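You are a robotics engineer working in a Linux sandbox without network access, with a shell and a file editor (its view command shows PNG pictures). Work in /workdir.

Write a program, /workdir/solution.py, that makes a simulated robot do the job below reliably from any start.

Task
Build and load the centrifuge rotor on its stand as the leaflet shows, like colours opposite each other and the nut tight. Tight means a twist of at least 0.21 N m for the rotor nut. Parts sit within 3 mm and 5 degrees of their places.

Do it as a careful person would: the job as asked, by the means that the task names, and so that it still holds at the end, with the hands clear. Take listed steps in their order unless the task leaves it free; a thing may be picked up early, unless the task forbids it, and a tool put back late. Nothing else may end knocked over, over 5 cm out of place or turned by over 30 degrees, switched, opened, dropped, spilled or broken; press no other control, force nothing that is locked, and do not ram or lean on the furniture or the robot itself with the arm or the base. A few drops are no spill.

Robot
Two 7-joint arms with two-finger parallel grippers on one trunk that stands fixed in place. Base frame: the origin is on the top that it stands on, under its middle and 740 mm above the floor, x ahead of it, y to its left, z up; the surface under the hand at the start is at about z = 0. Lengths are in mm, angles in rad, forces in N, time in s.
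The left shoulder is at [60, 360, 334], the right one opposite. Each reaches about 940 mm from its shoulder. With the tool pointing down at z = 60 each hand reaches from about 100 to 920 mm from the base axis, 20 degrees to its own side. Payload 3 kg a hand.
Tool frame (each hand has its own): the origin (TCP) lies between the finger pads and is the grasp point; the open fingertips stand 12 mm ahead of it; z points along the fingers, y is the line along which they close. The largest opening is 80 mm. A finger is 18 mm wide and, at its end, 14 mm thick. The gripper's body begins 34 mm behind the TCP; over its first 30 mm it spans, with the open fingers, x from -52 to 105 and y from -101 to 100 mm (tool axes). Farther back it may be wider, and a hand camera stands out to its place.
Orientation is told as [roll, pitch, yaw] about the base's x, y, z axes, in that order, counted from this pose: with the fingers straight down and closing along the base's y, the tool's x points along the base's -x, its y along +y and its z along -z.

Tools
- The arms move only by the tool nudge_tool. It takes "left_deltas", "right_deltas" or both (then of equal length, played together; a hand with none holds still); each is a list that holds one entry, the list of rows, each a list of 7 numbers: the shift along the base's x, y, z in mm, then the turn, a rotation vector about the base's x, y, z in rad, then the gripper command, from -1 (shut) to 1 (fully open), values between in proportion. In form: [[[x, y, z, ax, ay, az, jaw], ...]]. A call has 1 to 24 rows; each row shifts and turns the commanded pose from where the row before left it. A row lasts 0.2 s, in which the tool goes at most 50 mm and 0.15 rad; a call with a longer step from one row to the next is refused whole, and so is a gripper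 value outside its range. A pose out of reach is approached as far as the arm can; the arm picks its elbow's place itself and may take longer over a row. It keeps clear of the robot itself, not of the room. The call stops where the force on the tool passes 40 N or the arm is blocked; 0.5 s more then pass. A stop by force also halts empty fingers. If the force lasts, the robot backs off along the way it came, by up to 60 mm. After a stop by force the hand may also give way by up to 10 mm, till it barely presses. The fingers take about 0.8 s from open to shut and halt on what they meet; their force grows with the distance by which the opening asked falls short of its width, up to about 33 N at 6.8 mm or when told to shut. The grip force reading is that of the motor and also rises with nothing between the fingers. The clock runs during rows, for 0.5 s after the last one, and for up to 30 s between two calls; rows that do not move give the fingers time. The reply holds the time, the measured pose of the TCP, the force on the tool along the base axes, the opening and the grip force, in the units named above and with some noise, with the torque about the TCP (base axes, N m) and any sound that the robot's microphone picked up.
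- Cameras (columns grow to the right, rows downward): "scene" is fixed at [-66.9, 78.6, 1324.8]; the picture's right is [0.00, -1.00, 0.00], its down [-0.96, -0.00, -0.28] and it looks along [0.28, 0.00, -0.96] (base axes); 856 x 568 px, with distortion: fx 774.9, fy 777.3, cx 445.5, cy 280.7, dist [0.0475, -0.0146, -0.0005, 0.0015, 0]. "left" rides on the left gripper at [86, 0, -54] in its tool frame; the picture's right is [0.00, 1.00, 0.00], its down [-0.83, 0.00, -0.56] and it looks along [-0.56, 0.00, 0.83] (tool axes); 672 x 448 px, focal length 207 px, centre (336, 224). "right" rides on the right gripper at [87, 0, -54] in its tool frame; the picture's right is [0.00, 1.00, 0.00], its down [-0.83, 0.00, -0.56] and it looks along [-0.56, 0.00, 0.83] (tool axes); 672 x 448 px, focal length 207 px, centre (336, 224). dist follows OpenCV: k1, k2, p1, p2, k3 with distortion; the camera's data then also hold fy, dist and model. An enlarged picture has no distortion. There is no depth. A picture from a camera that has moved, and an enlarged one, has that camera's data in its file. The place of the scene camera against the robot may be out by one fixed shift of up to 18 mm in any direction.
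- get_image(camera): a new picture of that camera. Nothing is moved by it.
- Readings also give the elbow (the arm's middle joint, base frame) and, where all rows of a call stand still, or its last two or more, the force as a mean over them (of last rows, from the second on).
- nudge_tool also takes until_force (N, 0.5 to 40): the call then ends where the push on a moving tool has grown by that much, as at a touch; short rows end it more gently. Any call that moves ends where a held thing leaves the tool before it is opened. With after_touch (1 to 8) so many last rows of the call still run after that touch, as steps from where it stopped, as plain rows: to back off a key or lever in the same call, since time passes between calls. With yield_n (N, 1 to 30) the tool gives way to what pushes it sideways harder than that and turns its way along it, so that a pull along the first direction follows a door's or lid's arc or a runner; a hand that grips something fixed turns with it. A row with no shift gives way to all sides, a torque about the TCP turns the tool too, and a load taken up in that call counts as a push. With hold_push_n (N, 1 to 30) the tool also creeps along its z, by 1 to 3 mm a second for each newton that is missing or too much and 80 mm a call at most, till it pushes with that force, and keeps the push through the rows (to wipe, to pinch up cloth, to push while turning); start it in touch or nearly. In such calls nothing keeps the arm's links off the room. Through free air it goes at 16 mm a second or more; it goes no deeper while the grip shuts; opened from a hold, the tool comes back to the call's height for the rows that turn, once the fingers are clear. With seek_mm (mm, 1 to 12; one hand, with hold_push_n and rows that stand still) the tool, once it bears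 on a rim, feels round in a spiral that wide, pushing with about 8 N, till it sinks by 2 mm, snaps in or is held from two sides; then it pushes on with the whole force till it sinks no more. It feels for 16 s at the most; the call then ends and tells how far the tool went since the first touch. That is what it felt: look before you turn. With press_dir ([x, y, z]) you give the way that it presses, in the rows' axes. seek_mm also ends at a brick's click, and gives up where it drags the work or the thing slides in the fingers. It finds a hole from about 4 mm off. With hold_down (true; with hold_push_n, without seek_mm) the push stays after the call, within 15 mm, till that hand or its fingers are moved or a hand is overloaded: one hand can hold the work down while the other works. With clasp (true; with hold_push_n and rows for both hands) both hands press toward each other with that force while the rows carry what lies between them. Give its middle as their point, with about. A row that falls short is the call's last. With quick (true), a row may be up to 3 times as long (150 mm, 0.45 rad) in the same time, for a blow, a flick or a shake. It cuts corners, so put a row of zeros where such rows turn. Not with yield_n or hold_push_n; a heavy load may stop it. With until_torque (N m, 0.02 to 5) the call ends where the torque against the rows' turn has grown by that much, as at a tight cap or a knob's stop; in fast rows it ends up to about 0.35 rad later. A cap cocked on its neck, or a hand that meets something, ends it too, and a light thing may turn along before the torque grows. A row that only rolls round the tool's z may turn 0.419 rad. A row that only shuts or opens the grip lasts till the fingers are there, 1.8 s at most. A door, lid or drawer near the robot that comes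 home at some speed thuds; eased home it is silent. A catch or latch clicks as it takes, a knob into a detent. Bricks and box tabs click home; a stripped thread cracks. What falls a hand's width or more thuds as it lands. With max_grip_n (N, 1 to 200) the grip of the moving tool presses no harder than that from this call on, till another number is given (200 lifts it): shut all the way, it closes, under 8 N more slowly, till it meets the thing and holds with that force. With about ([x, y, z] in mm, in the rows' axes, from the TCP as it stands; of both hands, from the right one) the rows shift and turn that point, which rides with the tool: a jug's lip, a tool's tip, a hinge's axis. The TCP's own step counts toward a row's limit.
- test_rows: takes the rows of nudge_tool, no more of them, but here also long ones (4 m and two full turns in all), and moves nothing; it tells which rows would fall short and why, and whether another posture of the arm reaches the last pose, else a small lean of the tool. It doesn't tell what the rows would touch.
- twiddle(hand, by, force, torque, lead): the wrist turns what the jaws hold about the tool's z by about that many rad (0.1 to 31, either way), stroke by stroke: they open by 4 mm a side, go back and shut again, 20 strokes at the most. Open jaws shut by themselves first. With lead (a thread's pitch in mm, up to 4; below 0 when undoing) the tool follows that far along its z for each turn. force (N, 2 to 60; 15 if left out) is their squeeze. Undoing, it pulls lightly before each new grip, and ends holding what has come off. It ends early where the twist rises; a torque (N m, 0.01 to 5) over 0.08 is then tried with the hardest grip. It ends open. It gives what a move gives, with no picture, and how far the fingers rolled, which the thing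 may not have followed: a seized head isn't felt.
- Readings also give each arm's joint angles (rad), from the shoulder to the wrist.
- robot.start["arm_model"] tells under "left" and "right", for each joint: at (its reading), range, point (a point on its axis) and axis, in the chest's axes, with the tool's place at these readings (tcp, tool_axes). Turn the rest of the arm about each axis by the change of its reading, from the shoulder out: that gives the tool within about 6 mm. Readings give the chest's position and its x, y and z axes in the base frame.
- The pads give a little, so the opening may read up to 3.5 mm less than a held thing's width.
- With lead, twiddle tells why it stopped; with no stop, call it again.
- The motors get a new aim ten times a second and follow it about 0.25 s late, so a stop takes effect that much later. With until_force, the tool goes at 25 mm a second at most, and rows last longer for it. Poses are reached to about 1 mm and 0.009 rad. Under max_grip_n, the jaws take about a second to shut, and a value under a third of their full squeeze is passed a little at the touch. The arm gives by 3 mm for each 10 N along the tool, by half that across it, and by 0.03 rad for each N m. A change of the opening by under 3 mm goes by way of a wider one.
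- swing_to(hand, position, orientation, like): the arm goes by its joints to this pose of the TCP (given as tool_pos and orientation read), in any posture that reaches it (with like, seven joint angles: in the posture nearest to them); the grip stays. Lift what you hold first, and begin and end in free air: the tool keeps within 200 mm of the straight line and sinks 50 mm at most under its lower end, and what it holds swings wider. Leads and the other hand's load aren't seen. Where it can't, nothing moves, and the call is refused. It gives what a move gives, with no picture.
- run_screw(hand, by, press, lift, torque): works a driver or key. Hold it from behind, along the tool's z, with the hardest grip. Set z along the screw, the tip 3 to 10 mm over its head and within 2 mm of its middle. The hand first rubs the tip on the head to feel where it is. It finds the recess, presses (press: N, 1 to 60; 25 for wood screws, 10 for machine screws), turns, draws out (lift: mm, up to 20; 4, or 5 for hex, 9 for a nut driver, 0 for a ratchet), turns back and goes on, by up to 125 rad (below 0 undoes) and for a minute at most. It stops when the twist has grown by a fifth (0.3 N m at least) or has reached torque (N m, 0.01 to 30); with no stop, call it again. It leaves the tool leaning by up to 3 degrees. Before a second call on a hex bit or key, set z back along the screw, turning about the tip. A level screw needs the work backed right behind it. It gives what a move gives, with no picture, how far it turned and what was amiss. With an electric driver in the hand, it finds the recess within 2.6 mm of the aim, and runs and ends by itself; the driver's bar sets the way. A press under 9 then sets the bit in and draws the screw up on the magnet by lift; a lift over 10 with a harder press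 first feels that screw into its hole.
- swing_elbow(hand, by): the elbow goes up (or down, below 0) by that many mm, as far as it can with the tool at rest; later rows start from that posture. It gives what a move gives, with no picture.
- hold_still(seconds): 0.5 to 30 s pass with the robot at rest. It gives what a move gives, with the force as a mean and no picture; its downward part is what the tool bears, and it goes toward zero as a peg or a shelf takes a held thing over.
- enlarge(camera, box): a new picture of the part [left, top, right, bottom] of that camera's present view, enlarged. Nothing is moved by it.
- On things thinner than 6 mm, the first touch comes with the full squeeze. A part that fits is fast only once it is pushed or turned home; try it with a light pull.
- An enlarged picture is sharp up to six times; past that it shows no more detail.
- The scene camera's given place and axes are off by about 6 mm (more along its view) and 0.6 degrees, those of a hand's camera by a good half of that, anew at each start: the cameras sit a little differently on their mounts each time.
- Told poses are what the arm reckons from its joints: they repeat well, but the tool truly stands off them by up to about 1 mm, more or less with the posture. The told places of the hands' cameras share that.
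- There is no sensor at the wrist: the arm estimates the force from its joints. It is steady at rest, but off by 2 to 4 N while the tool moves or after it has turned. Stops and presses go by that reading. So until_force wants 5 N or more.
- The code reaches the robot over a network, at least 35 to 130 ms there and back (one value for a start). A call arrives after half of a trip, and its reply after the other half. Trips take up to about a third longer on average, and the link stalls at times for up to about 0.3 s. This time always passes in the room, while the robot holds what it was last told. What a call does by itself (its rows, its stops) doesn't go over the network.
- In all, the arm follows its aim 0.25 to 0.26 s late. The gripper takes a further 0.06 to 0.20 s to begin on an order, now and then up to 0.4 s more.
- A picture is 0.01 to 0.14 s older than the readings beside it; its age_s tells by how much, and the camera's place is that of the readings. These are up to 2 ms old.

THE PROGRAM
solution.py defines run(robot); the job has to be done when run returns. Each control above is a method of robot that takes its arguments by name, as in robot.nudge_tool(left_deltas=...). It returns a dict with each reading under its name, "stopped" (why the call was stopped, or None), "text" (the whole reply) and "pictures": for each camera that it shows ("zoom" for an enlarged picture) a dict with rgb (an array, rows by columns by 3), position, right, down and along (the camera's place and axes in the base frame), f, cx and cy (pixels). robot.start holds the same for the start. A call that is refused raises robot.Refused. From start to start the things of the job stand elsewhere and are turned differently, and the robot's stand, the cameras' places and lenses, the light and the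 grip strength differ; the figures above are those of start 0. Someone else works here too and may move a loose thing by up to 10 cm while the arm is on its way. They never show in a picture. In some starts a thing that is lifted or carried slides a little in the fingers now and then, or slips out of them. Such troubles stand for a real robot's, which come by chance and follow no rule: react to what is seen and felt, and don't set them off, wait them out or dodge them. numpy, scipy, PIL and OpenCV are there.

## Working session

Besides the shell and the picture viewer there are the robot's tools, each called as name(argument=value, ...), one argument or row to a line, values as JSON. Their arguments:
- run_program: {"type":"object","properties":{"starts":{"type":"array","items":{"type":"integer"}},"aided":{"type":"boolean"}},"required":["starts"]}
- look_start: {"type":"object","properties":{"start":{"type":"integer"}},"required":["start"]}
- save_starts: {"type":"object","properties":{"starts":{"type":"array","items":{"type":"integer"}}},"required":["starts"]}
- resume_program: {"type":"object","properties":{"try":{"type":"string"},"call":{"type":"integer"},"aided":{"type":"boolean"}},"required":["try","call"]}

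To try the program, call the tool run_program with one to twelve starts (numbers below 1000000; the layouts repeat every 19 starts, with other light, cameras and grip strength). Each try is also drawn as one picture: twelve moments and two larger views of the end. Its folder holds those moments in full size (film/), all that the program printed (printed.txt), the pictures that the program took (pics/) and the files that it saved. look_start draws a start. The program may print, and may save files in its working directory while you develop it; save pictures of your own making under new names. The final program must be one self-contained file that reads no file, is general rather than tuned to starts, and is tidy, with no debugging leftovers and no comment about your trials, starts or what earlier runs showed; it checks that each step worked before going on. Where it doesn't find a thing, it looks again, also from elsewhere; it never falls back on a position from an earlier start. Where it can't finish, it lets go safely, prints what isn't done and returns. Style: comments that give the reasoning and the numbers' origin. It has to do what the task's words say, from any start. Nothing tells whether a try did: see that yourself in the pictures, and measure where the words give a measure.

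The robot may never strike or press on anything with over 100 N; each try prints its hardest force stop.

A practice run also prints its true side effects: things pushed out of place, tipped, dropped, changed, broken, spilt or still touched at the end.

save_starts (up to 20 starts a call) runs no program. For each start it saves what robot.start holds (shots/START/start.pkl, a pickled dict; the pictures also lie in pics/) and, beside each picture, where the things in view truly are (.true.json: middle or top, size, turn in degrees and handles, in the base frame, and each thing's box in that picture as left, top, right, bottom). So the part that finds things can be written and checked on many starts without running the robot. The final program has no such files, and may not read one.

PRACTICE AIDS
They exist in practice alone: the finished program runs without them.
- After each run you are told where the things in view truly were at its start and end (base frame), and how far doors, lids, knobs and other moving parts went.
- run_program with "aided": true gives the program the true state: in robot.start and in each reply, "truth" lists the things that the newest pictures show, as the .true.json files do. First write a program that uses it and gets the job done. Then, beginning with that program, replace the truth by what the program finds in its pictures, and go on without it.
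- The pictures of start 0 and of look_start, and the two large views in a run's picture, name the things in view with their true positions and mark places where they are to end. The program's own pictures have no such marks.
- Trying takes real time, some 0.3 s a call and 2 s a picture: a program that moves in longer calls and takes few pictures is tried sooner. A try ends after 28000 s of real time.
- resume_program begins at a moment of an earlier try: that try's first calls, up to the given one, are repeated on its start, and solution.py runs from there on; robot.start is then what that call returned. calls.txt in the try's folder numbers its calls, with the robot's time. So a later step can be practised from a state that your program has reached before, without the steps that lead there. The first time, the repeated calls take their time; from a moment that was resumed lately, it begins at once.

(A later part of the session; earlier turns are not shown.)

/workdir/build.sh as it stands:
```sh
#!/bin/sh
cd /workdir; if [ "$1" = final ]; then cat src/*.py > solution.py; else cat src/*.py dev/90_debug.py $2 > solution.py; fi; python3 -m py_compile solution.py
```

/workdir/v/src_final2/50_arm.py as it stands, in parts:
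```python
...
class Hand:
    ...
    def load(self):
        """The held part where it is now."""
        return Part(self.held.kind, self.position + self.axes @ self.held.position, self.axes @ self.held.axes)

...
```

run_program(
  starts=[162,137,138,139,140,145,147,148,149,150],
)

```text
start 162: the program ran to its end; ended at 813 s after 530 calls; force stops 0; side effects: none; picture: runs/058_start162/film.png
truly, at the start (base frame, mm): rotor yoke middle [350.0, 304.0, 14.0], turned -89.0 degrees; clamp washer middle [197.0, 437.0, 4.0], turned -4.0 degrees; rotor bucket middle [377.0, -56.0, 43.0], turned -37.0 degrees; tube adapter middle [480.0, 114.0, 23.0], turned -33.0 degrees; rotor bucket middle [199.0, -135.0, 43.0], turned 141.0 degrees; tube adapter middle [434.0, -136.0, 23.0], turned 88.0 degrees; rotor bucket middle [487.0, -195.0, 43.0], turned -4.0 degrees; tube adapter middle [230.0, -53.0, 23.0], turned 165.0 degrees; rotor bucket middle [276.0, -223.0, 43.0], turned 7.0 degrees; tube adapter middle [224.0, 70.0, 23.0], turned -19.0 degrees; purple-capped tube middle [498.0, 384.0, 64.0], turned -81.0 degrees; purple-capped tube middle [491.0, 431.0, 64.0], turned -81.0 degrees; rotor nut middle [205.0, 215.0, 8.0], turned 164.0 degrees; leaflet middle [644.0, 95.0, 133.0], turned -89.0 degrees; tube stand middle [494.0, 407.0, 33.0], turned -81.0 degrees; carton of wipes middle [645.0, -290.0, 38.0], turned -90.0 degrees
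truly, at the end (base frame, mm): rotor yoke middle [365.0, 90.0, 114.0], turned -90.0 degrees; clamp washer middle [365.0, 91.0, 132.0], turned -104.0 degrees; rotor bucket middle [429.0, 90.0, 80.0], turned -53.0 degrees; tube adapter middle [366.0, 27.0, 111.0], turned -63.0 degrees; rotor bucket middle [365.0, 153.0, 79.0], turned 171.0 degrees; tube adapter middle [303.0, 90.0, 111.0], turned 104.0 degrees; rotor bucket middle [366.0, 26.0, 80.0], turned -3.0 degrees; tube adapter middle [365.0, 153.0, 111.0], turned -155.0 degrees; rotor bucket middle [303.0, 90.0, 79.0], turned 36.0 degrees; tube adapter middle [429.0, 90.0, 111.0], turned -20.0 degrees; purple-capped tube middle [365.0, 152.0, 103.0], turned -51.0 degrees; purple-capped tube middle [366.0, 27.0, 103.0], turned -141.0 degrees; rotor nut middle [365.0, 90.0, 144.0], turned 142.0 degrees
The rotor is built and loaded, and its nut is tight.

start 137: the program ran to its end; ended at 1039 s after 649 calls; force stops 0; side effects: none; picture: runs/058_start137/film.png
truly, at the start (base frame, mm): rotor yoke middle [309.0, 219.0, 14.0], turned 179.0 degrees; clamp washer middle [446.0, 192.0, 4.0], turned -14.0 degrees; rotor bucket middle [279.0, -128.0, 43.0], turned 115.0 degrees; tube adapter middle [211.0, -181.0, 23.0], turned 74.0 degrees; rotor bucket middle [286.0, -265.0, 43.0], turned -139.0 degrees; tube adapter middle [166.0, -117.0, 23.0], turned -173.0 degrees; rotor bucket middle [446.0, -258.0, 43.0], turned -45.0 degrees; tube adapter middle [494.0, 90.0, 23.0], turned 33.0 degrees; rotor bucket middle [218.0, -37.0, 43.0], turned -85.0 degrees; tube adapter middle [177.0, 98.0, 23.0], turned -28.0 degrees; purple-capped tube middle [484.0, 285.0, 64.0], turned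 -77.0 degrees; purple-capped tube middle [473.0, 332.0, 64.0], turned -77.0 degrees; rotor nut middle [356.0, 378.0, 8.0], turned -162.0 degrees; tube stand middle [478.0, 308.0, 33.0], turned -77.0 degrees; leaflet middle [639.0, 40.0, 133.0], turned -90.0 degrees; carton of wipes middle [645.0, -340.0, 38.0], turned -90.0 degrees
truly, at the end (base frame, mm): rotor yoke middle [365.0, 40.0, 114.0], turned 90.0 degrees; clamp washer middle [365.0, 40.0, 132.0], turned -45.0 degrees; rotor bucket middle [366.0, 103.0, 79.0], turned 130.0 degrees; tube adapter middle [365.0, -23.0, 111.0], turned 88.0 degrees; rotor bucket middle [303.0, 40.0, 79.0], turned -110.0 degrees; tube adapter middle [303.0, 40.0, 111.0], turned -128.0 degrees; rotor bucket middle [365.0, -22.0, 80.0], turned -41.0 degrees; tube adapter middle [366.0, 103.0, 111.0], turned 123.0 degrees; rotor bucket middle [429.0, 40.0, 80.0], turned -40.0 degrees; tube adapter middle [429.0, 41.0, 111.0], turned -119.0 degrees; purple-capped tube middle [365.0, 104.0, 103.0], turned -92.0 degrees; purple-capped tube middle [365.0, -23.0, 103.0], turned -137.0 degrees; rotor nut middle [365.0, 40.0, 144.0], turned 129.0 degrees
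Setback at the yoke: things have been moved near the yoke.
Setback at the bucket: the bucket has slipped out of the fingers.
Setback at the bucket: no such part is to be seen where a hand can get at it.
The rotor is built and loaded, and its nut is tight.

start 138: the program ran to its end; ended at 740 s after 482 calls; force stops 0; side effects: none; picture: runs/058_start138/film.png
truly, at the start (base frame, mm): rotor yoke middle [233.0, 341.0, 14.0], turned 17.0 degrees; clamp washer middle [363.0, 183.0, 4.0], turned 68.0 degrees; rotor bucket middle [233.0, -201.0, 43.0], turned -10.0 degrees; tube adapter middle [314.0, -269.0, 23.0], turned -98.0 degrees; rotor bucket middle [489.0, -16.0, 43.0], turned 55.0 degrees; tube adapter middle [390.0, -152.0, 23.0], turned -102.0 degrees; rotor bucket middle [468.0, -177.0, 43.0], turned 172.0 degrees; tube adapter middle [246.0, -270.0, 23.0], turned 132.0 degrees; rotor bucket middle [359.0, -398.0, 43.0], turned -129.0 degrees; tube adapter middle [276.0, 125.0, 23.0], turned 126.0 degrees; purple-capped tube middle [413.0, 267.0, 64.0], turned -102.0 degrees; purple-capped tube middle [422.0, 314.0, 64.0], turned -102.0 degrees; rotor nut middle [161.0, 13.0, 8.0], turned 65.0 degrees; tube stand middle [417.0, 290.0, 33.0], turned -102.0 degrees; leaflet middle [642.0, -5.0, 133.0], turned -89.0 degrees; rotor stand middle [365.0, -10.0, 73.0], turned -90.0 degrees
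truly, at the end (base frame, mm): rotor yoke middle [365.0, -9.0, 114.0], turned -90.0 degrees; clamp washer middle [365.0, -10.0, 132.0], turned 54.0 degrees; rotor bucket middle [302.0, -10.0, 80.0], turned 19.0 degrees; tube adapter middle [365.0, 54.0, 111.0], turned -98.0 degrees; rotor bucket middle [428.0, -9.0, 80.0], turned -51.0 degrees; tube adapter middle [428.0, -9.0, 111.0], turned -132.0 degrees; rotor bucket middle [365.0, 54.0, 80.0], turned -178.0 degrees; tube adapter middle [366.0, -73.0, 111.0], turned -168.0 degrees; rotor bucket middle [365.0, -72.0, 80.0], turned -115.0 degrees; tube adapter middle [302.0, -10.0, 111.0], turned -159.0 degrees; purple-capped tube middle [365.0, 53.0, 103.0], turned -102.0 degrees; purple-capped tube middle [366.0, -73.0, 103.0], turned -119.0 degrees; rotor nut middle [365.0, -10.0, 144.0], turned 127.0 degrees
The rotor is built and loaded, and its nut is tight.

start 139: the program ran to its end; ended at 863 s after 527 calls; force stops 0; side effects: none; picture: runs/058_start139/film.png
truly, at the start (base frame, mm): rotor yoke middle [348.0, 273.0, 14.0], turned -89.0 degrees; clamp washer middle [360.0, 466.0, 4.0], turned 88.0 degrees; rotor bucket middle [380.0, -76.0, 43.0], turned 20.0 degrees; tube adapter middle [226.0, 90.0, 23.0], turned -155.0 degrees; rotor bucket middle [408.0, -223.0, 43.0], turned -140.0 degrees; tube adapter middle [501.0, 68.0, 23.0], turned 133.0 degrees; rotor bucket middle [252.0, -224.0, 43.0], turned -17.0 degrees; tube adapter middle [304.0, -134.0, 23.0], turned 29.0 degrees; rotor bucket middle [460.0, -52.0, 43.0], turned 40.0 degrees; tube adapter middle [226.0, -7.0, 23.0], turned -166.0 degrees; purple-capped tube middle [520.0, 372.0, 64.0], turned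 -91.0 degrees; purple-capped tube middle [520.0, 420.0, 64.0], turned -91.0 degrees; rotor nut middle [132.0, 87.0, 8.0], turned 55.0 degrees; tube stand middle [520.0, 396.0, 33.0], turned -91.0 degrees; leaflet middle [642.0, 95.0, 133.0], turned -90.0 degrees; carton of wipes middle [645.0, -290.0, 38.0], turned -90.0 degrees
truly, at the end (base frame, mm): rotor yoke middle [364.0, 90.0, 114.0], turned -90.0 degrees; clamp washer middle [365.0, 90.0, 132.0], turned 28.0 degrees; rotor bucket middle [364.0, 154.0, 80.0], turned 35.0 degrees; tube adapter middle [365.0, 153.0, 111.0], turned -140.0 degrees; rotor bucket middle [365.0, 27.0, 80.0], turned -124.0 degrees; tube adapter middle [428.0, 91.0, 111.0], turned 149.0 degrees; rotor bucket middle [302.0, 90.0, 80.0], turned 14.0 degrees; tube adapter middle [366.0, 27.0, 111.0], turned 44.0 degrees; rotor bucket middle [428.0, 91.0, 80.0], turned 70.0 degrees; tube adapter middle [302.0, 91.0, 111.0], turned 179.0 degrees; purple-capped tube middle [365.0, 152.0, 103.0], turned -61.0 degrees; purple-capped tube middle [365.0, 27.0, 103.0], turned -136.0 degrees; rotor nut middle [365.0, 90.0, 144.0], turned 62.0 degrees
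Setback at the nut: things have been moved near the nut.
The rotor is built and loaded, and its nut is tight.

start 140: the program ran to its end; ended at 860 s after 526 calls; force stops 0; side effects: none; picture: runs/058_start140/film.png
truly, at the start (base frame, mm): rotor yoke middle [345.0, 291.0, 14.0], turned 176.0 degrees; clamp washer middle [104.0, 165.0, 4.0], turned 165.0 degrees; rotor bucket middle [480.0, -89.0, 43.0], turned -21.0 degrees; tube adapter middle [274.0, -263.0, 23.0], turned -134.0 degrees; rotor bucket middle [354.0, -366.0, 43.0], turned -49.0 degrees; tube adapter middle [202.0, 34.0, 23.0], turned -111.0 degrees; rotor bucket middle [151.0, -243.0, 43.0], turned 74.0 degrees; tube adapter middle [433.0, -331.0, 23.0], turned 72.0 degrees; rotor bucket middle [290.0, -188.0, 43.0], turned 137.0 degrees; tube adapter middle [417.0, -260.0, 23.0], turned -9.0 degrees; purple-capped tube middle [479.0, 277.0, 64.0], turned -92.0 degrees; purple-capped tube middle [481.0, 325.0, 64.0], turned -92.0 degrees; rotor nut middle [546.0, 244.0, 8.0], turned -121.0 degrees; tube stand middle [480.0, 301.0, 33.0], turned -92.0 degrees; leaflet middle [641.0, -23.0, 133.0], turned -92.0 degrees; carton of spares middle [645.0, 440.0, 30.0], turned -90.0 degrees
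truly, at the end (base frame, mm): rotor yoke middle [365.0, -10.0, 114.0], turned 180.0 degrees; clamp washer middle [365.0, -10.0, 132.0], turned 105.0 degrees; rotor bucket middle [429.0, -9.0, 80.0], turned -96.0 degrees; tube adapter middle [366.0, 53.0, 111.0], turned -90.0 degrees; rotor bucket middle [365.0, -73.0, 80.0], turned -35.0 degrees; tube adapter middle [430.0, -9.0, 111.0], turned -81.0 degrees; rotor bucket middle [304.0, -10.0, 79.0], turned 149.0 degrees; tube adapter middle [365.0, -73.0, 111.0], turned 72.0 degrees; rotor bucket middle [366.0, 52.0, 80.0], turned 151.0 degrees; tube adapter middle [304.0, -11.0, 111.0], turned 6.0 degrees; purple-capped tube middle [365.0, 54.0, 103.0], turned -92.0 degrees; purple-capped tube middle [365.0, -73.0, 103.0], turned -152.0 degrees; rotor nut middle [365.0, -10.0, 144.0], turned -20.0 degrees
The rotor is built and loaded, and its nut is tight.

start 145: the program ran to its end; ended at 996 s after 596 calls; force stops 0; side effects: none; picture: runs/058_start145/film.png
truly, at the start (base frame, mm): rotor yoke middle [237.0, 309.0, 14.0], turned -162.0 degrees; clamp washer middle [399.0, 167.0, 4.0], turned 157.0 degrees; rotor bucket middle [104.0, -65.0, 43.0], turned -100.0 degrees; tube adapter middle [420.0, -222.0, 23.0], turned -137.0 degrees; rotor bucket middle [229.0, 28.0, 43.0], turned -90.0 degrees; tube adapter middle [322.0, -249.0, 23.0], turned 126.0 degrees; rotor bucket middle [553.0, -305.0, 43.0], turned -119.0 degrees; tube adapter middle [194.0, -326.0, 23.0], turned 100.0 degrees; rotor bucket middle [314.0, -317.0, 43.0], turned -85.0 degrees; tube adapter middle [339.0, -383.0, 23.0], turned -20.0 degrees; purple-capped tube middle [445.0, 254.0, 64.0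], turned -93.0 degrees; purple-capped tube middle [448.0, 302.0, 64.0], turned -93.0 degrees; rotor nut middle [177.0, 141.0, 8.0], turned -178.0 degrees; leaflet middle [634.0, -32.0, 133.0], turned -85.0 degrees; carton of seals middle [530.0, -445.0, 20.0], turned -90.0 degrees; carton of wipes middle [645.0, -440.0, 38.0], turned -90.0 degrees
truly, at the end (base frame, mm): rotor yoke middle [365.0, -60.0, 114.0], turned 90.0 degrees; clamp washer middle [365.0, -60.0, 132.0], turned 121.0 degrees; rotor bucket middle [367.0, 3.0, 80.0], turned 32.0 degrees; tube adapter middle [366.0, 3.0, 111.0], turned -168.0 degrees; rotor bucket middle [428.0, -60.0, 80.0], turned -119.0 degrees; tube adapter middle [428.0, -60.0, 111.0], turned 141.0 degrees; rotor bucket middle [365.0, -122.0, 80.0], turned -73.0 degrees; tube adapter middle [365.0, -123.0, 111.0], turned 25.0 degrees; rotor bucket middle [303.0, -60.0, 80.0], turned -56.0 degrees; tube adapter middle [304.0, -60.0, 111.0], turned 10.0 degrees; purple-capped tube middle [365.0, 3.0, 103.0], turned -123.0 degrees; purple-capped tube middle [365.0, -123.0, 103.0], turned -108.0 degrees; rotor nut middle [365.0, -60.0, 144.0], turned -145.0 degrees
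Setback at the yoke: the yoke has slipped out of the fingers.
Setback at the washer: things have been moved near the washer.
The rotor is built and loaded, and its nut is tight.

start 147: the program ran to its end; ended at 973 s after 604 calls; force stops 0; side effects: none; picture: runs/058_start147/film.png
truly, at the start (base frame, mm): rotor yoke middle [347.0, 210.0, 14.0], turned -83.0 degrees; clamp washer middle [458.0, -128.0, 4.0], turned 113.0 degrees; rotor bucket middle [312.0, -170.0, 43.0], turned -63.0 degrees; tube adapter middle [483.0, -17.0, 23.0], turned 130.0 degrees; rotor bucket middle [310.0, -273.0, 43.0], turned 139.0 degrees; tube adapter middle [385.0, -157.0, 23.0], turned 9.0 degrees; rotor bucket middle [419.0, -393.0, 43.0], turned -128.0 degrees; tube adapter middle [278.0, -425.0, 23.0], turned 147.0 degrees; rotor bucket middle [106.0, -54.0, 43.0], turned 52.0 degrees; tube adapter middle [262.0, -347.0, 23.0], turned 109.0 degrees; purple-capped tube middle [553.0, 278.0, 64.0], turned -72.0 degrees; purple-capped tube middle [538.0, 323.0, 64.0], turned -72.0 degrees; rotor nut middle [153.0, 258.0, 8.0], turned 13.0 degrees; leaflet middle [634.0, -4.0, 133.0], turned -91.0 degrees; carton of seals middle [530.0, -395.0, 20.0], turned -90.0 degrees; carton of wipes middle [645.0, -390.0, 38.0], turned -90.0 degrees
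truly, at the end (base frame, mm): rotor yoke middle [365.0, -10.0, 114.0], turned -89.0 degrees; clamp washer middle [365.0, -10.0, 132.0], turned 8.0 degrees; rotor bucket middle [429.0, -8.0, 80.0], turned -31.0 degrees; tube adapter middle [364.0, 54.0, 111.0], turned 178.0 degrees; rotor bucket middle [302.0, -11.0, 80.0], turned 171.0 degrees; tube adapter middle [429.0, -7.0, 111.0], turned -80.0 degrees; rotor bucket middle [367.0, -74.0, 80.0], turned -83.0 degrees; tube adapter middle [367.0, -73.0, 111.0], turned 30.0 degrees; rotor bucket middle [364.0, 53.0, 80.0], turned 8.0 degrees; tube adapter middle [302.0, -11.0, 111.0], turned -145.0 degrees; purple-capped tube middle [364.0, 54.0, 103.0], turned -70.0 degrees; purple-capped tube middle [366.0, -73.0, 103.0], turned -131.0 degrees; rotor nut middle [365.0, -10.0, 144.0], turned 161.0 degrees
Setback at the yoke: things have been moved near the yoke.
The rotor is built and loaded, and its nut is tight.

start 148: the program ran to its end; ended at 905 s after 552 calls; force stops 0; side effects: none; picture: runs/058_start148/film.png
truly, at the start (base frame, mm): rotor yoke middle [305.0, 163.0, 14.0], turned -90.0 degrees; clamp washer middle [86.0, 16.0, 4.0], turned 13.0 degrees; rotor bucket middle [80.0, -135.0, 43.0], turned 157.0 degrees; tube adapter middle [268.0, -167.0, 23.0], turned -161.0 degrees; rotor bucket middle [269.0, -382.0, 43.0], turned -124.0 degrees; tube adapter middle [159.0, -83.0, 23.0], turned 38.0 degrees; rotor bucket middle [364.0, -169.0, 43.0], turned -142.0 degrees; tube adapter middle [313.0, -274.0, 23.0], turned -161.0 degrees; rotor bucket middle [495.0, -237.0, 43.0], turned -86.0 degrees; tube adapter middle [202.0, -224.0, 23.0], turned -42.0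 degrees; purple-capped tube middle [391.0, 295.0, 64.0], turned -98.0 degrees; purple-capped tube middle [398.0, 342.0, 64.0], turned -98.0 degrees; rotor nut middle [138.0, 118.0, 8.0], turned 125.0 degrees; carton of wipes middle [595.0, -390.0, 38.0], turned -90.0 degrees; carton of seals middle [480.0, -395.0, 20.0], turned -90.0 degrees; leaflet middle [579.0, 35.0, 133.0], turned -90.0 degrees
truly, at the end (base frame, mm): rotor yoke middle [314.0, -10.0, 114.0], turned -90.0 degrees; clamp washer middle [315.0, -9.0, 132.0], turned 24.0 degrees; rotor bucket middle [315.0, 53.0, 80.0], turned -98.0 degrees; tube adapter middle [315.0, 53.0, 111.0], turned -130.0 degrees; rotor bucket middle [314.0, -73.0, 80.0], turned -20.0 degrees; tube adapter middle [378.0, -11.0, 111.0], turned -179.0 degrees; rotor bucket middle [378.0, -11.0, 80.0], turned -157.0 degrees; tube adapter middle [315.0, -73.0, 111.0], turned -145.0 degrees; rotor bucket middle [252.0, -9.0, 80.0], turned -57.0 degrees; tube adapter middle [252.0, -9.0, 111.0], turned 18.0 degrees; purple-capped tube middle [316.0, 53.0, 103.0], turned -99.0 degrees; purple-capped tube middle [315.0, -72.0, 103.0], turned -114.0 degrees; rotor nut middle [315.0, -10.0, 144.0], turned 117.0 degrees
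The rotor is built and loaded, and its nut is tight.

start 149: the program ran to its end; ended at 914 s after 583 calls; force stops 2, the hardest at 40 N; side effects: none; picture: runs/058_start149/film.png
truly, at the start (base frame, mm): rotor yoke middle [302.0, 271.0, 14.0], turned -86.0 degrees; clamp washer middle [130.0, 237.0, 4.0], turned -59.0 degrees; rotor bucket middle [445.0, 175.0, 43.0], turned -23.0 degrees; tube adapter middle [363.0, -126.0, 23.0], turned 7.0 degrees; rotor bucket middle [305.0, -44.0, 43.0], turned 63.0 degrees; tube adapter middle [120.0, 104.0, 23.0], turned 1.0 degrees; rotor bucket middle [173.0, -15.0, 43.0], turned -26.0 degrees; tube adapter middle [90.0, -45.0, 23.0], turned -66.0 degrees; rotor bucket middle [274.0, -265.0, 43.0], turned -20.0 degrees; tube adapter middle [26.0, -126.0, 23.0], turned -143.0 degrees; purple-capped tube middle [519.0, 327.0, 64.0], turned -117.0 degrees; purple-capped tube middle [541.0, 370.0, 64.0], turned -117.0 degrees; rotor nut middle [448.0, 432.0, 8.0], turned 88.0 degrees; leaflet middle [595.0, 69.0, 133.0], turned -88.0 degrees; tube stand middle [530.0, 348.0, 33.0], turned -117.0 degrees; carton of spares middle [595.0, 540.0, 30.0], turned -90.0 degrees
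truly, at the end (base frame, mm): rotor yoke middle [314.0, 90.0, 114.0], turned 0.0 degrees; clamp washer middle [314.0, 90.0, 132.0], turned -44.0 degrees; rotor bucket middle [377.0, 90.0, 80.0], turned 53.0 degrees; tube adapter middle [315.0, 153.0, 111.0], turned 22.0 degrees; rotor bucket middle [315.0, 153.0, 80.0], turned 78.0 degrees; tube adapter middle [377.0, 91.0, 111.0], turned -179.0 degrees; rotor bucket middle [251.0, 90.0, 79.0], turned -40.0 degrees; tube adapter middle [315.0, 27.0, 111.0], turned -96.0 degrees; rotor bucket middle [314.0, 27.0, 80.0], turned -5.0 degrees; tube adapter middle [251.0, 90.0, 111.0], turned 143.0 degrees; purple-capped tube middle [315.0, 153.0, 103.0], turned -57.0 degrees; purple-capped tube middle [315.0, 28.0, 103.0], turned -147.0 degrees; rotor nut middle [315.0, 90.0, 144.0], turned 29.0 degrees
Setback at the yoke: the right arm did not arrive (stopped (right hand): the force on the tool passed its limit at 40 N (the readings are from after the stop); the commanded pose is now the measured one).
Setback at the yoke: the right arm did not arrive (stopped (right hand): the force on the tool passed its limit at 40 N (the readings are from after the stop); the commanded pose is now the measured one).
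Setback at the yoke: things have been moved near the yoke.
The rotor is built and loaded, and its nut is tight.

start 150: the program ran to its end; ended at 845 s after 522 calls; force stops 0; side effects: none; picture: runs/058_start150/film.png
truly, at the start (base frame, mm): rotor yoke middle [366.0, 168.0, 14.0], turned -88.0 degrees; clamp washer middle [234.0, 19.0, 4.0], turned 100.0 degrees; rotor bucket middle [442.0, -150.0, 43.0], turned -64.0 degrees; tube adapter middle [479.0, -228.0, 23.0], turned -1.0 degrees; rotor bucket middle [198.0, -235.0, 43.0], turned -133.0 degrees; tube adapter middle [465.0, -300.0, 23.0], turned -65.0 degrees; rotor bucket middle [327.0, -278.0, 43.0], turned -175.0 degrees; tube adapter middle [541.0, -264.0, 23.0], turned -41.0 degrees; rotor bucket middle [265.0, -153.0, 43.0], turned -29.0 degrees; tube adapter middle [148.0, 83.0, 23.0], turned 127.0 degrees; purple-capped tube middle [515.0, 242.0, 64.0], turned -84.0 degrees; purple-capped tube middle [510.0, 290.0, 64.0], turned -84.0 degrees; rotor nut middle [206.0, 316.0, 8.0], turned -59.0 degrees; tube stand middle [512.0, 266.0, 33.0], turned -84.0 degrees; leaflet middle [642.0, -7.0, 133.0], turned -91.0 degrees; carton of wipes middle [645.0, -390.0, 38.0], turned -90.0 degrees
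truly, at the end (base frame, mm): rotor yoke middle [365.0, -10.0, 114.0], turned -90.0 degrees; clamp washer middle [365.0, -11.0, 132.0], turned 100.0 degrees; rotor bucket middle [429.0, -9.0, 80.0], turned -19.0 degrees; tube adapter middle [366.0, 52.0, 111.0], turned -1.0 degrees; rotor bucket middle [303.0, -11.0, 80.0], turned -58.0 degrees; tube adapter middle [429.0, -10.0, 111.0], turned -5.0 degrees; rotor bucket middle [366.0, -73.0, 80.0], turned -175.0 degrees; tube adapter middle [366.0, -73.0, 111.0], turned 4.0 degrees; rotor bucket middle [366.0, 52.0, 80.0], turned 0.0 degrees; tube adapter middle [303.0, -11.0, 111.0], turned 97.0 degrees; purple-capped tube middle [365.0, 53.0, 103.0], turned -69.0 degrees; purple-capped tube middle [365.0, -73.0, 103.0], turned -114.0 degrees; rotor nut middle [365.0, -10.0, 144.0], turned 37.0 degrees
The rotor is built and loaded, and its nut is tight.
```

```bash
cd /workdir/runs/058_start149; sed -n 1,190p calls.txt | awk '{printf "%s | ", $0} NR%6==0{print ""}'; echo; ls film; ls pics | grep png | head -70 | tr '\n' ' '
```

```text
1 1.2 s nudge_tool | 2 2.1 s nudge_tool | 3 3.3 s swing_to | 4 4.4 s swing_to | 5 5.8 s swing_to | 6 7.5 s swing_to | 
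7 9.1 s swing_to | 8 9.8 s nudge_tool | 9 9.8 s get_image | 10 12.0 s swing_to | 11 12.7 s nudge_tool | 12 12.8 s get_image | 
13 15.4 s swing_to | 14 18.0 s swing_to | 15 18.7 s nudge_tool | 16 18.8 s get_image | 17 20.5 s swing_to | 18 21.2 s nudge_tool | 
19 21.3 s get_image | 20 23.2 s swing_to | 21 23.9 s nudge_tool | 22 23.9 s get_image | 23 25.9 s swing_to | 24 27.7 s swing_to | 
25 29.5 s swing_to | 26 31.2 s swing_to | 27 32.7 s swing_to | 28 33.5 s nudge_tool | 29 33.5 s get_image | 30 35.4 s swing_to | 
31 36.1 s nudge_tool | 32 36.2 s get_image | 33 39.0 s swing_to | 34 41.8 s swing_to | 35 42.5 s nudge_tool | 36 42.6 s get_image | 
37 44.5 s swing_to | 38 45.3 s nudge_tool | 39 45.3 s get_image | 40 46.7 s swing_to | 41 47.4 s nudge_tool | 42 47.5 s get_image | 
43 53.5 s swing_to | 44 54.2 s nudge_tool | 45 54.3 s enlarge | 46 55.7 s swing_to | 47 56.4 s nudge_tool | 48 56.5 s enlarge | 
49 59.2 s swing_to | 50 60.0 s nudge_tool | 51 60.0 s enlarge | 52 62.8 s swing_to | 53 63.5 s nudge_tool | 54 63.5 s enlarge | 
55 66.3 s swing_to | 56 67.0 s nudge_tool | 57 67.1 s enlarge | 58 69.4 s swing_to | 59 70.1 s nudge_tool | 60 70.2 s enlarge | 
61 73.0 s swing_to | 62 74.9 s swing_to | 63 76.7 s swing_to | 64 78.3 s swing_to | 65 80.0 s swing_to | 66 80.7 s nudge_tool | 
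67 80.8 s enlarge | 68 82.2 s swing_to | 69 82.9 s nudge_tool | 70 83.0 s enlarge | 71 85.7 s swing_to | 72 86.5 s nudge_tool | 
73 86.5 s enlarge | 74 89.2 s swing_to | 75 90.0 s nudge_tool | 76 90.0 s enlarge | 77 92.8 s swing_to | 78 93.6 s nudge_tool | 
79 93.6 s enlarge | 80 96.0 s swing_to | 81 96.7 s nudge_tool | 82 96.8 s enlarge | 83 125.8 s nudge_tool | 84 127.4 s swing_to | 
85 129.0 s swing_to | 86 130.5 s swing_to | 87 133.3 s swing_to | 88 134.7 s swing_to | 89 135.4 s nudge_tool | 90 135.5 s get_image | 
91 137.7 s enlarge | 92 141.4 s nudge_tool | 93 144.7 s swing_to | 94 146.0 s swing_to | 95 147.6 s swing_to | 96 149.2 s swing_to | 
97 150.0 s nudge_tool | 98 150.0 s get_image | 99 151.9 s swing_to | 100 152.6 s nudge_tool | 101 152.7 s get_image | 102 155.5 s swing_to | 
103 158.3 s swing_to | 104 159.0 s nudge_tool | 105 159.0 s get_image | 106 161.3 s swing_to | 107 162.0 s nudge_tool | 108 162.0 s get_image | 
109 163.3 s swing_to | 110 164.0 s nudge_tool | 111 164.0 s get_image | 112 165.7 s swing_to | 113 167.4 s swing_to | 114 169.0 s swing_to | 
115 171.3 s swing_to | 116 172.9 s swing_to | 117 173.6 s nudge_tool | 118 173.7 s get_image | 119 176.1 s swing_to | 120 177.5 s nudge_tool | 
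121 177.6 s get_image | 122 180.7 s swing_to | 123 183.8 s swing_to | 124 184.5 s nudge_tool | 125 184.6 s get_image | 126 186.8 s swing_to | 
127 187.6 s nudge_tool | 128 187.6 s get_image | 129 189.5 s swing_to | 130 190.3 s nudge_tool | 131 190.3 s get_image | 132 192.0 s swing_to | 
133 193.6 s swing_to | 134 194.3 s nudge_tool | 135 194.4 s enlarge | 136 221.4 s swing_to | 137 223.6 s swing_to | 138 225.8 s swing_to | 
139 226.5 s nudge_tool | 140 226.5 s get_image | 141 229.3 s enlarge | 142 230.8 s nudge_tool | 143 232.5 s nudge_tool | 144 233.5 s nudge_tool | 
145 235.0 s nudge_tool | 146 236.6 s swing_to | 147 238.4 s swing_to | 148 240.2 s swing_to | 149 241.0 s nudge_tool | 150 241.0 s enlarge | 
151 241.9 s enlarge | 152 243.2 s nudge_tool | 153 244.1 s nudge_tool | 154 245.1 s nudge_tool | 155 248.0 s nudge_tool | 156 249.1 s nudge_tool | 
157 250.5 s nudge_tool | 158 250.5 s enlarge | 159 254.4 s nudge_tool | 160 255.8 s swing_to | 161 257.9 s swing_to | 162 259.5 s swing_to | 
163 261.3 s swing_to | 164 262.0 s nudge_tool | 165 262.1 s get_image | 166 262.4 s enlarge | 167 263.8 s nudge_tool | 168 265.2 s nudge_tool | 
169 266.1 s nudge_tool | 170 267.6 s nudge_tool | 171 270.1 s swing_to | 172 272.7 s swing_to | 173 275.2 s swing_to | 174 277.2 s swing_to | 
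175 278.4 s swing_to | 176 280.4 s swing_to | 177 282.6 s swing_to | 178 285.4 s swing_to | 179 286.1 s nudge_tool | 180 286.2 s enlarge | 
181 287.4 s nudge_tool | 182 290.2 s nudge_tool | 183 291.2 s nudge_tool | 184 292.5 s nudge_tool | 185 297.1 s swing_to | 186 299.4 s swing_to | 
187 300.6 s swing_to | 188 301.8 s swing_to | 189 303.5 s swing_to | 190 305.1 s swing_to | 
00_0s.png
01_23s.png
02_59s.png
03_86s.png
04_141s.png
05_221s.png
06_275s.png
07_389s.png
08_497s.png
09_619s.png
10_849s.png
11_914s.png
000_left.png 000_right.png 000_scene.png 010_left.png 014_left.png 019_left.png 022_left.png 026_left.png 034_right.png 038_right.png 043_right.png 046_right.png 050_right.png 054_zoom.png 057_zoom.png 061_zoom.png 064_zoom.png 068_zoom.png 071_zoom.png 080_zoom.png 083_zoom.png 087_zoom.png 090_zoom.png 094_zoom.png 097_zoom.png 107_right.png 108_zoom.png 117_left.png 120_left.png 125_left.png 128_left.png 131_left.png 139_right.png 143_right.png 147_right.png 151_right.png 154_right.png 158_zoom.png 164_right.png 165_zoom.png 175_zoom.png 176_zoom.png 184_zoom.png 192_right.png 193_zoom.png 208_zoom.png 223_right.png 224_zoom.png 233_zoom.png 234_zoom.png 243_zoom.png 252_left.png 253_zoom.png 262_zoom.png 263_zoom.png 272_zoom.png 278_zoom.png 285_zoom.png 292_zoom.png 298_zoom.png 305_zoom.png 312_zoom.png 318_zoom.png 325_zoom.png 331_zoom.png 338_zoom.png 344_zoom.png 351_zoom.png 357_zoom.png 362_zoom.png 
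```

View /workdir/runs/058_start149/film.png

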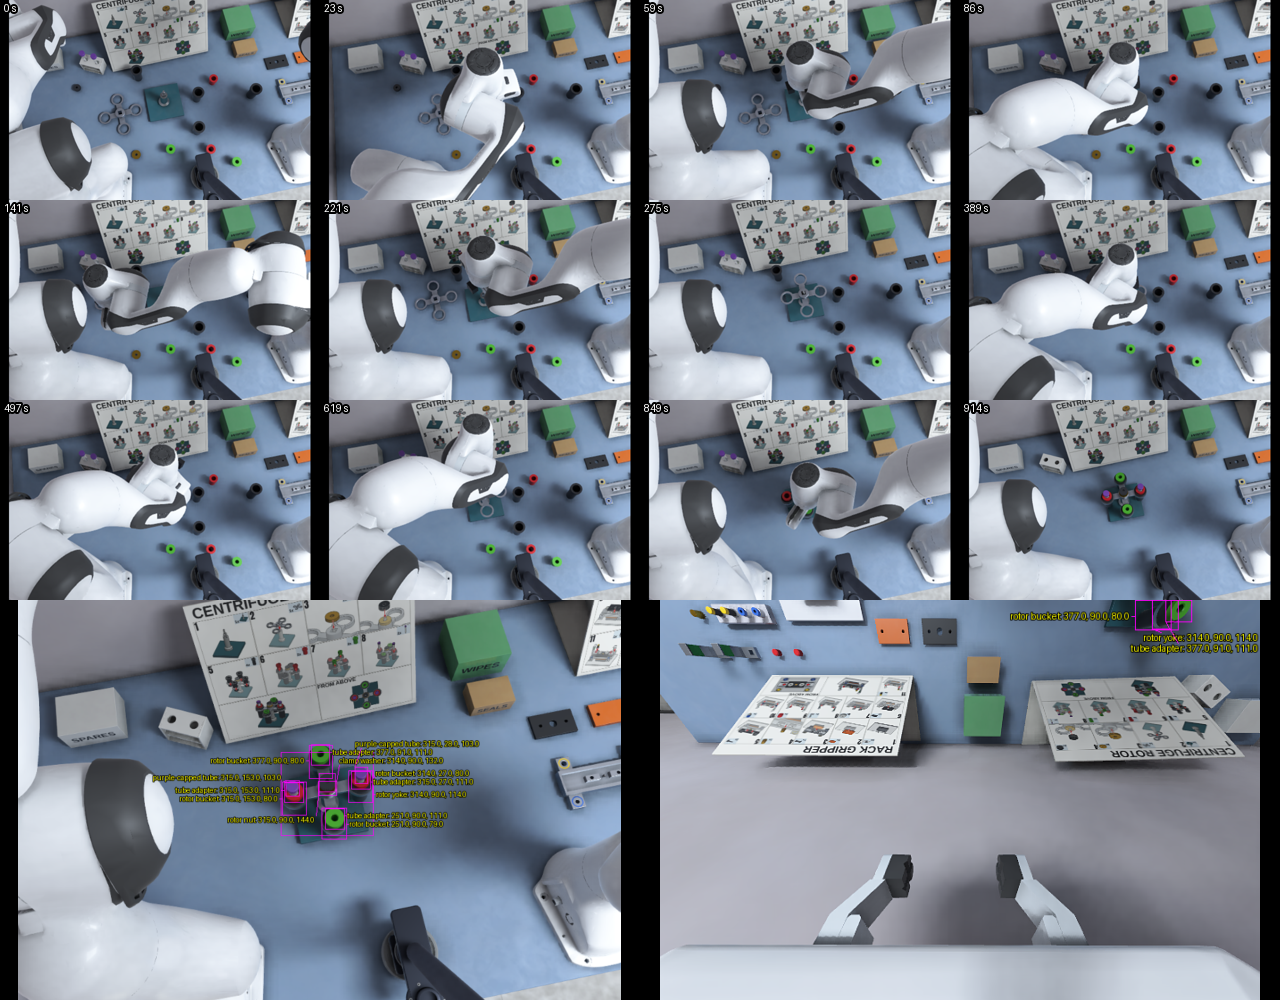

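```bash
cd /workdir && cat > solution.py <<'EOF'
import pickle
def run(robot):
    s = robot.start
    print(s["text"])
    pickle.dump(dict(s), open("reply.pkl", "wb"))
    for c in ("scene", "left", "right"):
        robot.get_image(camera=c)
EOF
```

```text
(no output)
```

save_starts(
  starts=[149],
)

```text
shots/149: start.pkl, pics/000_scene.true.json, pics/000_right.true.json, pics/000_left.true.json
```

resume_program(
  try="058_start149",
  call=3,
  aided=true,
)

```text
start 149: the program ran to its end; ended at 3 s after 3 calls; force stops 1, the hardest at 40 N; side effects: none; picture: runs/060_start149/film.png
truly, at the start (base frame, mm): rotor yoke middle [302.0, 271.0, 14.0], turned -86.0 degrees; clamp washer middle [130.0, 237.0, 4.0], turned -59.0 degrees; rotor bucket middle [445.0, 175.0, 43.0], turned -23.0 degrees; tube adapter middle [363.0, -126.0, 23.0], turned 7.0 degrees; rotor bucket middle [305.0, -44.0, 43.0], turned 63.0 degrees; tube adapter middle [120.0, 104.0, 23.0], turned 1.0 degrees; rotor bucket middle [173.0, -15.0, 43.0], turned -26.0 degrees; tube adapter middle [90.0, -45.0, 23.0], turned -66.0 degrees; rotor bucket middle [274.0, -265.0, 43.0], turned -20.0 degrees; tube adapter middle [26.0, -126.0, 23.0], turned -143.0 degrees; purple-capped tube middle [519.0, 327.0, 64.0], turned -117.0 degrees; purple-capped tube middle [541.0, 370.0, 64.0], turned -117.0 degrees; rotor nut middle [448.0, 432.0, 8.0], turned 88.0 degrees; leaflet middle [595.0, 69.0, 133.0], turned -88.0 degrees; tube stand middle [530.0, 348.0, 33.0], turned -117.0 degrees; carton of spares middle [595.0, 540.0, 30.0], turned -90.0 degrees
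truly, at the end (base frame, mm): rotor yoke middle [302.0, 271.0, 14.0], turned -86.0 degrees; clamp washer middle [130.0, 237.0, 4.0], turned -59.0 degrees; rotor bucket middle [445.0, 175.0, 43.0], turned -23.0 degrees; tube adapter middle [363.0, -126.0, 23.0], turned 7.0 degrees; rotor bucket middle [305.0, -44.0, 43.0], turned 63.0 degrees; tube adapter middle [120.0, 104.0, 23.0], turned 1.0 degrees; rotor bucket middle [173.0, -15.0, 43.0], turned -26.0 degrees; tube adapter middle [90.0, -45.0, 23.0], turned -66.0 degrees; rotor bucket middle [274.0, -265.0, 43.0], turned -20.0 degrees; tube adapter middle [26.0, -126.0, 23.0], turned -143.0 degrees; purple-capped tube middle [519.0, 327.0, 64.0], turned -117.0 degrees; purple-capped tube middle [541.0, 370.0, 64.0], turned -117.0 degrees; rotor nut middle [448.0, 432.0, 8.0], turned 88.0 degrees; tube stand middle [530.0, 348.0, 33.0], turned -117.0 degrees; carton of spares middle [595.0, 540.0, 30.0], turned -90.0 degrees; leaflet middle [595.0, 69.0, 133.0], turned -88.0 degrees
time: 3.3
left_tool_pos: [482.3, 467.4, 329.0]
left_orientation: [0.0, 0.0, 0.002]
left_ft_force: [0.6, 0.2, -0.5]
left_moment: [-0.05, 0.03, 0.02]
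left_gripper_width: 80.0
left_grasp_force: 0.1
left_joint angles: [-0.279, -0.333, 0.028, 2.435, 0.01, 1.04, -0.258]
left_elbow: [35.9, 351.1, 659.9]
right_tool_pos: [646.6, -113.4, 397.9]
right_orientation: [-0.007, -0.007, 0.016]
right_ft_force: [-2.4, 3.5, -3.2]
right_moment: [-0.28, -0.4, 0.02]
right_gripper_width: 80.0
right_grasp_force: 0.1
right_joint angles: [0.36, 0.239, 0.045, 1.587, -0.021, 1.311, 0.394]
right_elbow: [203.0, -302.0, 622.1]
chest position: [0.2, -0.1, 334.1]
chest axes: [[1.0, -0.0005, -0.0003], [0.0005, 1.0, -0.0002], [0.0003, 0.0002, 1.0]]
stops so far: 1, the hardest at 40 N
stopped (right hand): the force on the tool passed its limit at 40 N (the readings are from after the stop); the commanded pose is now the measured one
```

resume_program(
  try="058_start149",
  call=4,
  aided=true,
)

```text
start 149: the program ran to its end; ended at 5 s after 3 calls; force stops 2, the hardest at 40 N; side effects: none; picture: runs/061_start149/film.png
truly, at the start (base frame, mm): rotor yoke middle [302.0, 271.0, 14.0], turned -86.0 degrees; clamp washer middle [130.0, 237.0, 4.0], turned -59.0 degrees; rotor bucket middle [445.0, 175.0, 43.0], turned -23.0 degrees; tube adapter middle [363.0, -126.0, 23.0], turned 7.0 degrees; rotor bucket middle [305.0, -44.0, 43.0], turned 63.0 degrees; tube adapter middle [120.0, 104.0, 23.0], turned 1.0 degrees; rotor bucket middle [173.0, -15.0, 43.0], turned -26.0 degrees; tube adapter middle [90.0, -45.0, 23.0], turned -66.0 degrees; rotor bucket middle [274.0, -265.0, 43.0], turned -20.0 degrees; tube adapter middle [26.0, -126.0, 23.0], turned -143.0 degrees; purple-capped tube middle [519.0, 327.0, 64.0], turned -117.0 degrees; purple-capped tube middle [541.0, 370.0, 64.0], turned -117.0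 degrees; rotor nut middle [448.0, 432.0, 8.0], turned 88.0 degrees; leaflet middle [595.0, 69.0, 133.0], turned -88.0 degrees; tube stand middle [530.0, 348.0, 33.0], turned -117.0 degrees; carton of spares middle [595.0, 540.0, 30.0], turned -90.0 degrees
truly, at the end (base frame, mm): rotor yoke middle [302.0, 271.0, 14.0], turned -86.0 degrees; clamp washer middle [130.0, 237.0, 4.0], turned -59.0 degrees; rotor bucket middle [445.0, 175.0, 43.0], turned -23.0 degrees; tube adapter middle [363.0, -126.0, 23.0], turned 7.0 degrees; rotor bucket middle [305.0, -44.0, 43.0], turned 63.0 degrees; tube adapter middle [120.0, 104.0, 23.0], turned 1.0 degrees; rotor bucket middle [173.0, -15.0, 43.0], turned -26.0 degrees; tube adapter middle [90.0, -45.0, 23.0], turned -66.0 degrees; rotor bucket middle [274.0, -265.0, 43.0], turned -20.0 degrees; tube adapter middle [26.0, -126.0, 23.0], turned -143.0 degrees; purple-capped tube middle [519.0, 327.0, 64.0], turned -117.0 degrees; purple-capped tube middle [541.0, 370.0, 64.0], turned -117.0 degrees; rotor nut middle [448.0, 432.0, 8.0], turned 88.0 degrees; tube stand middle [530.0, 348.0, 33.0], turned -117.0 degrees; carton of spares middle [595.0, 540.0, 30.0], turned -90.0 degrees; leaflet middle [595.0, 69.0, 133.0], turned -88.0 degrees
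time: 4.4
left_tool_pos: [482.3, 466.9, 329.2]
left_orientation: [0.0, 0.0, 0.002]
left_ft_force: [-1.7, -0.9, -0.2]
left_moment: [-0.1, -0.1, -0.22]
left_gripper_width: 80.0
left_grasp_force: 0.1
left_joint angles: [-0.279, -0.333, 0.028, 2.435, 0.01, 1.04, -0.255]
left_elbow: [35.9, 351.1, 659.9]
right_tool_pos: [648.0, -150.5, 431.4]
right_orientation: [-0.007, -0.003, 0.028]
right_ft_force: [-1.8, -0.6, 0.9]
right_moment: [0.21, -0.33, 0.18]
right_gripper_width: 80.0
right_grasp_force: 0.1
right_joint angles: [0.321, 0.197, 0.028, 1.559, -0.012, 1.384, 0.321]
right_elbow: [195.0, -313.0, 628.1]
chest position: [0.1, -0.0, 334.1]
chest axes: [[1.0, -0.0001, 0.0], [0.0001, 1.0, 0.0], [0.0, 0.0, 1.0]]
stops so far: 2, the hardest at 40 N
stopped (right hand): the force on the tool passed its limit at 40 N (the readings are from after the stop); the commanded pose is now the measured one
```

```bash
cd /workdir && ./build.sh final && md5sum solution.py && python3 -c "
import pickle
S=pickle.load(open('shots/149/start.pkl','rb')); print(S['text'])"; ls runs | tail -3
```

```text
f2f29f01f99a3f29c13bbed52d79eeec  solution.py
time: 0.0
left_tool_pos: [482.4, 467.7, 277.3]
left_orientation: [0.0, 0.0, 0.002]
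left_ft_force: [0.0, 0.0, 0.0]
left_moment: [0.0, 0.0, 0.0]
left_gripper_width: 80.0
left_grasp_force: 0.0
left_joint angles: [-0.283, -0.265, 0.033, 2.512, 0.012, 0.894, -0.257]
left_elbow: [57.8, 356.8, 661.0]
right_tool_pos: [632.9, -36.0, 308.9]
right_orientation: [0.0, 0.0, 0.0]
right_ft_force: [0.0, 0.0, 0.0]
right_moment: [0.0, 0.0, 0.0]
right_gripper_width: 80.0
right_grasp_force: 0.2
right_joint angles: [0.445, 0.354, 0.08, 1.649, -0.03, 1.138, 0.532]
right_elbow: [225.9, -273.7, 602.0]
chest position: [0.1, -0.0, 334.1]
chest axes: [[1.0, 0.0, 0.0], [0.0, 1.0, 0.0], [0.0, 0.0, 1.0]]
058_start162
060_start149
061_start149
```

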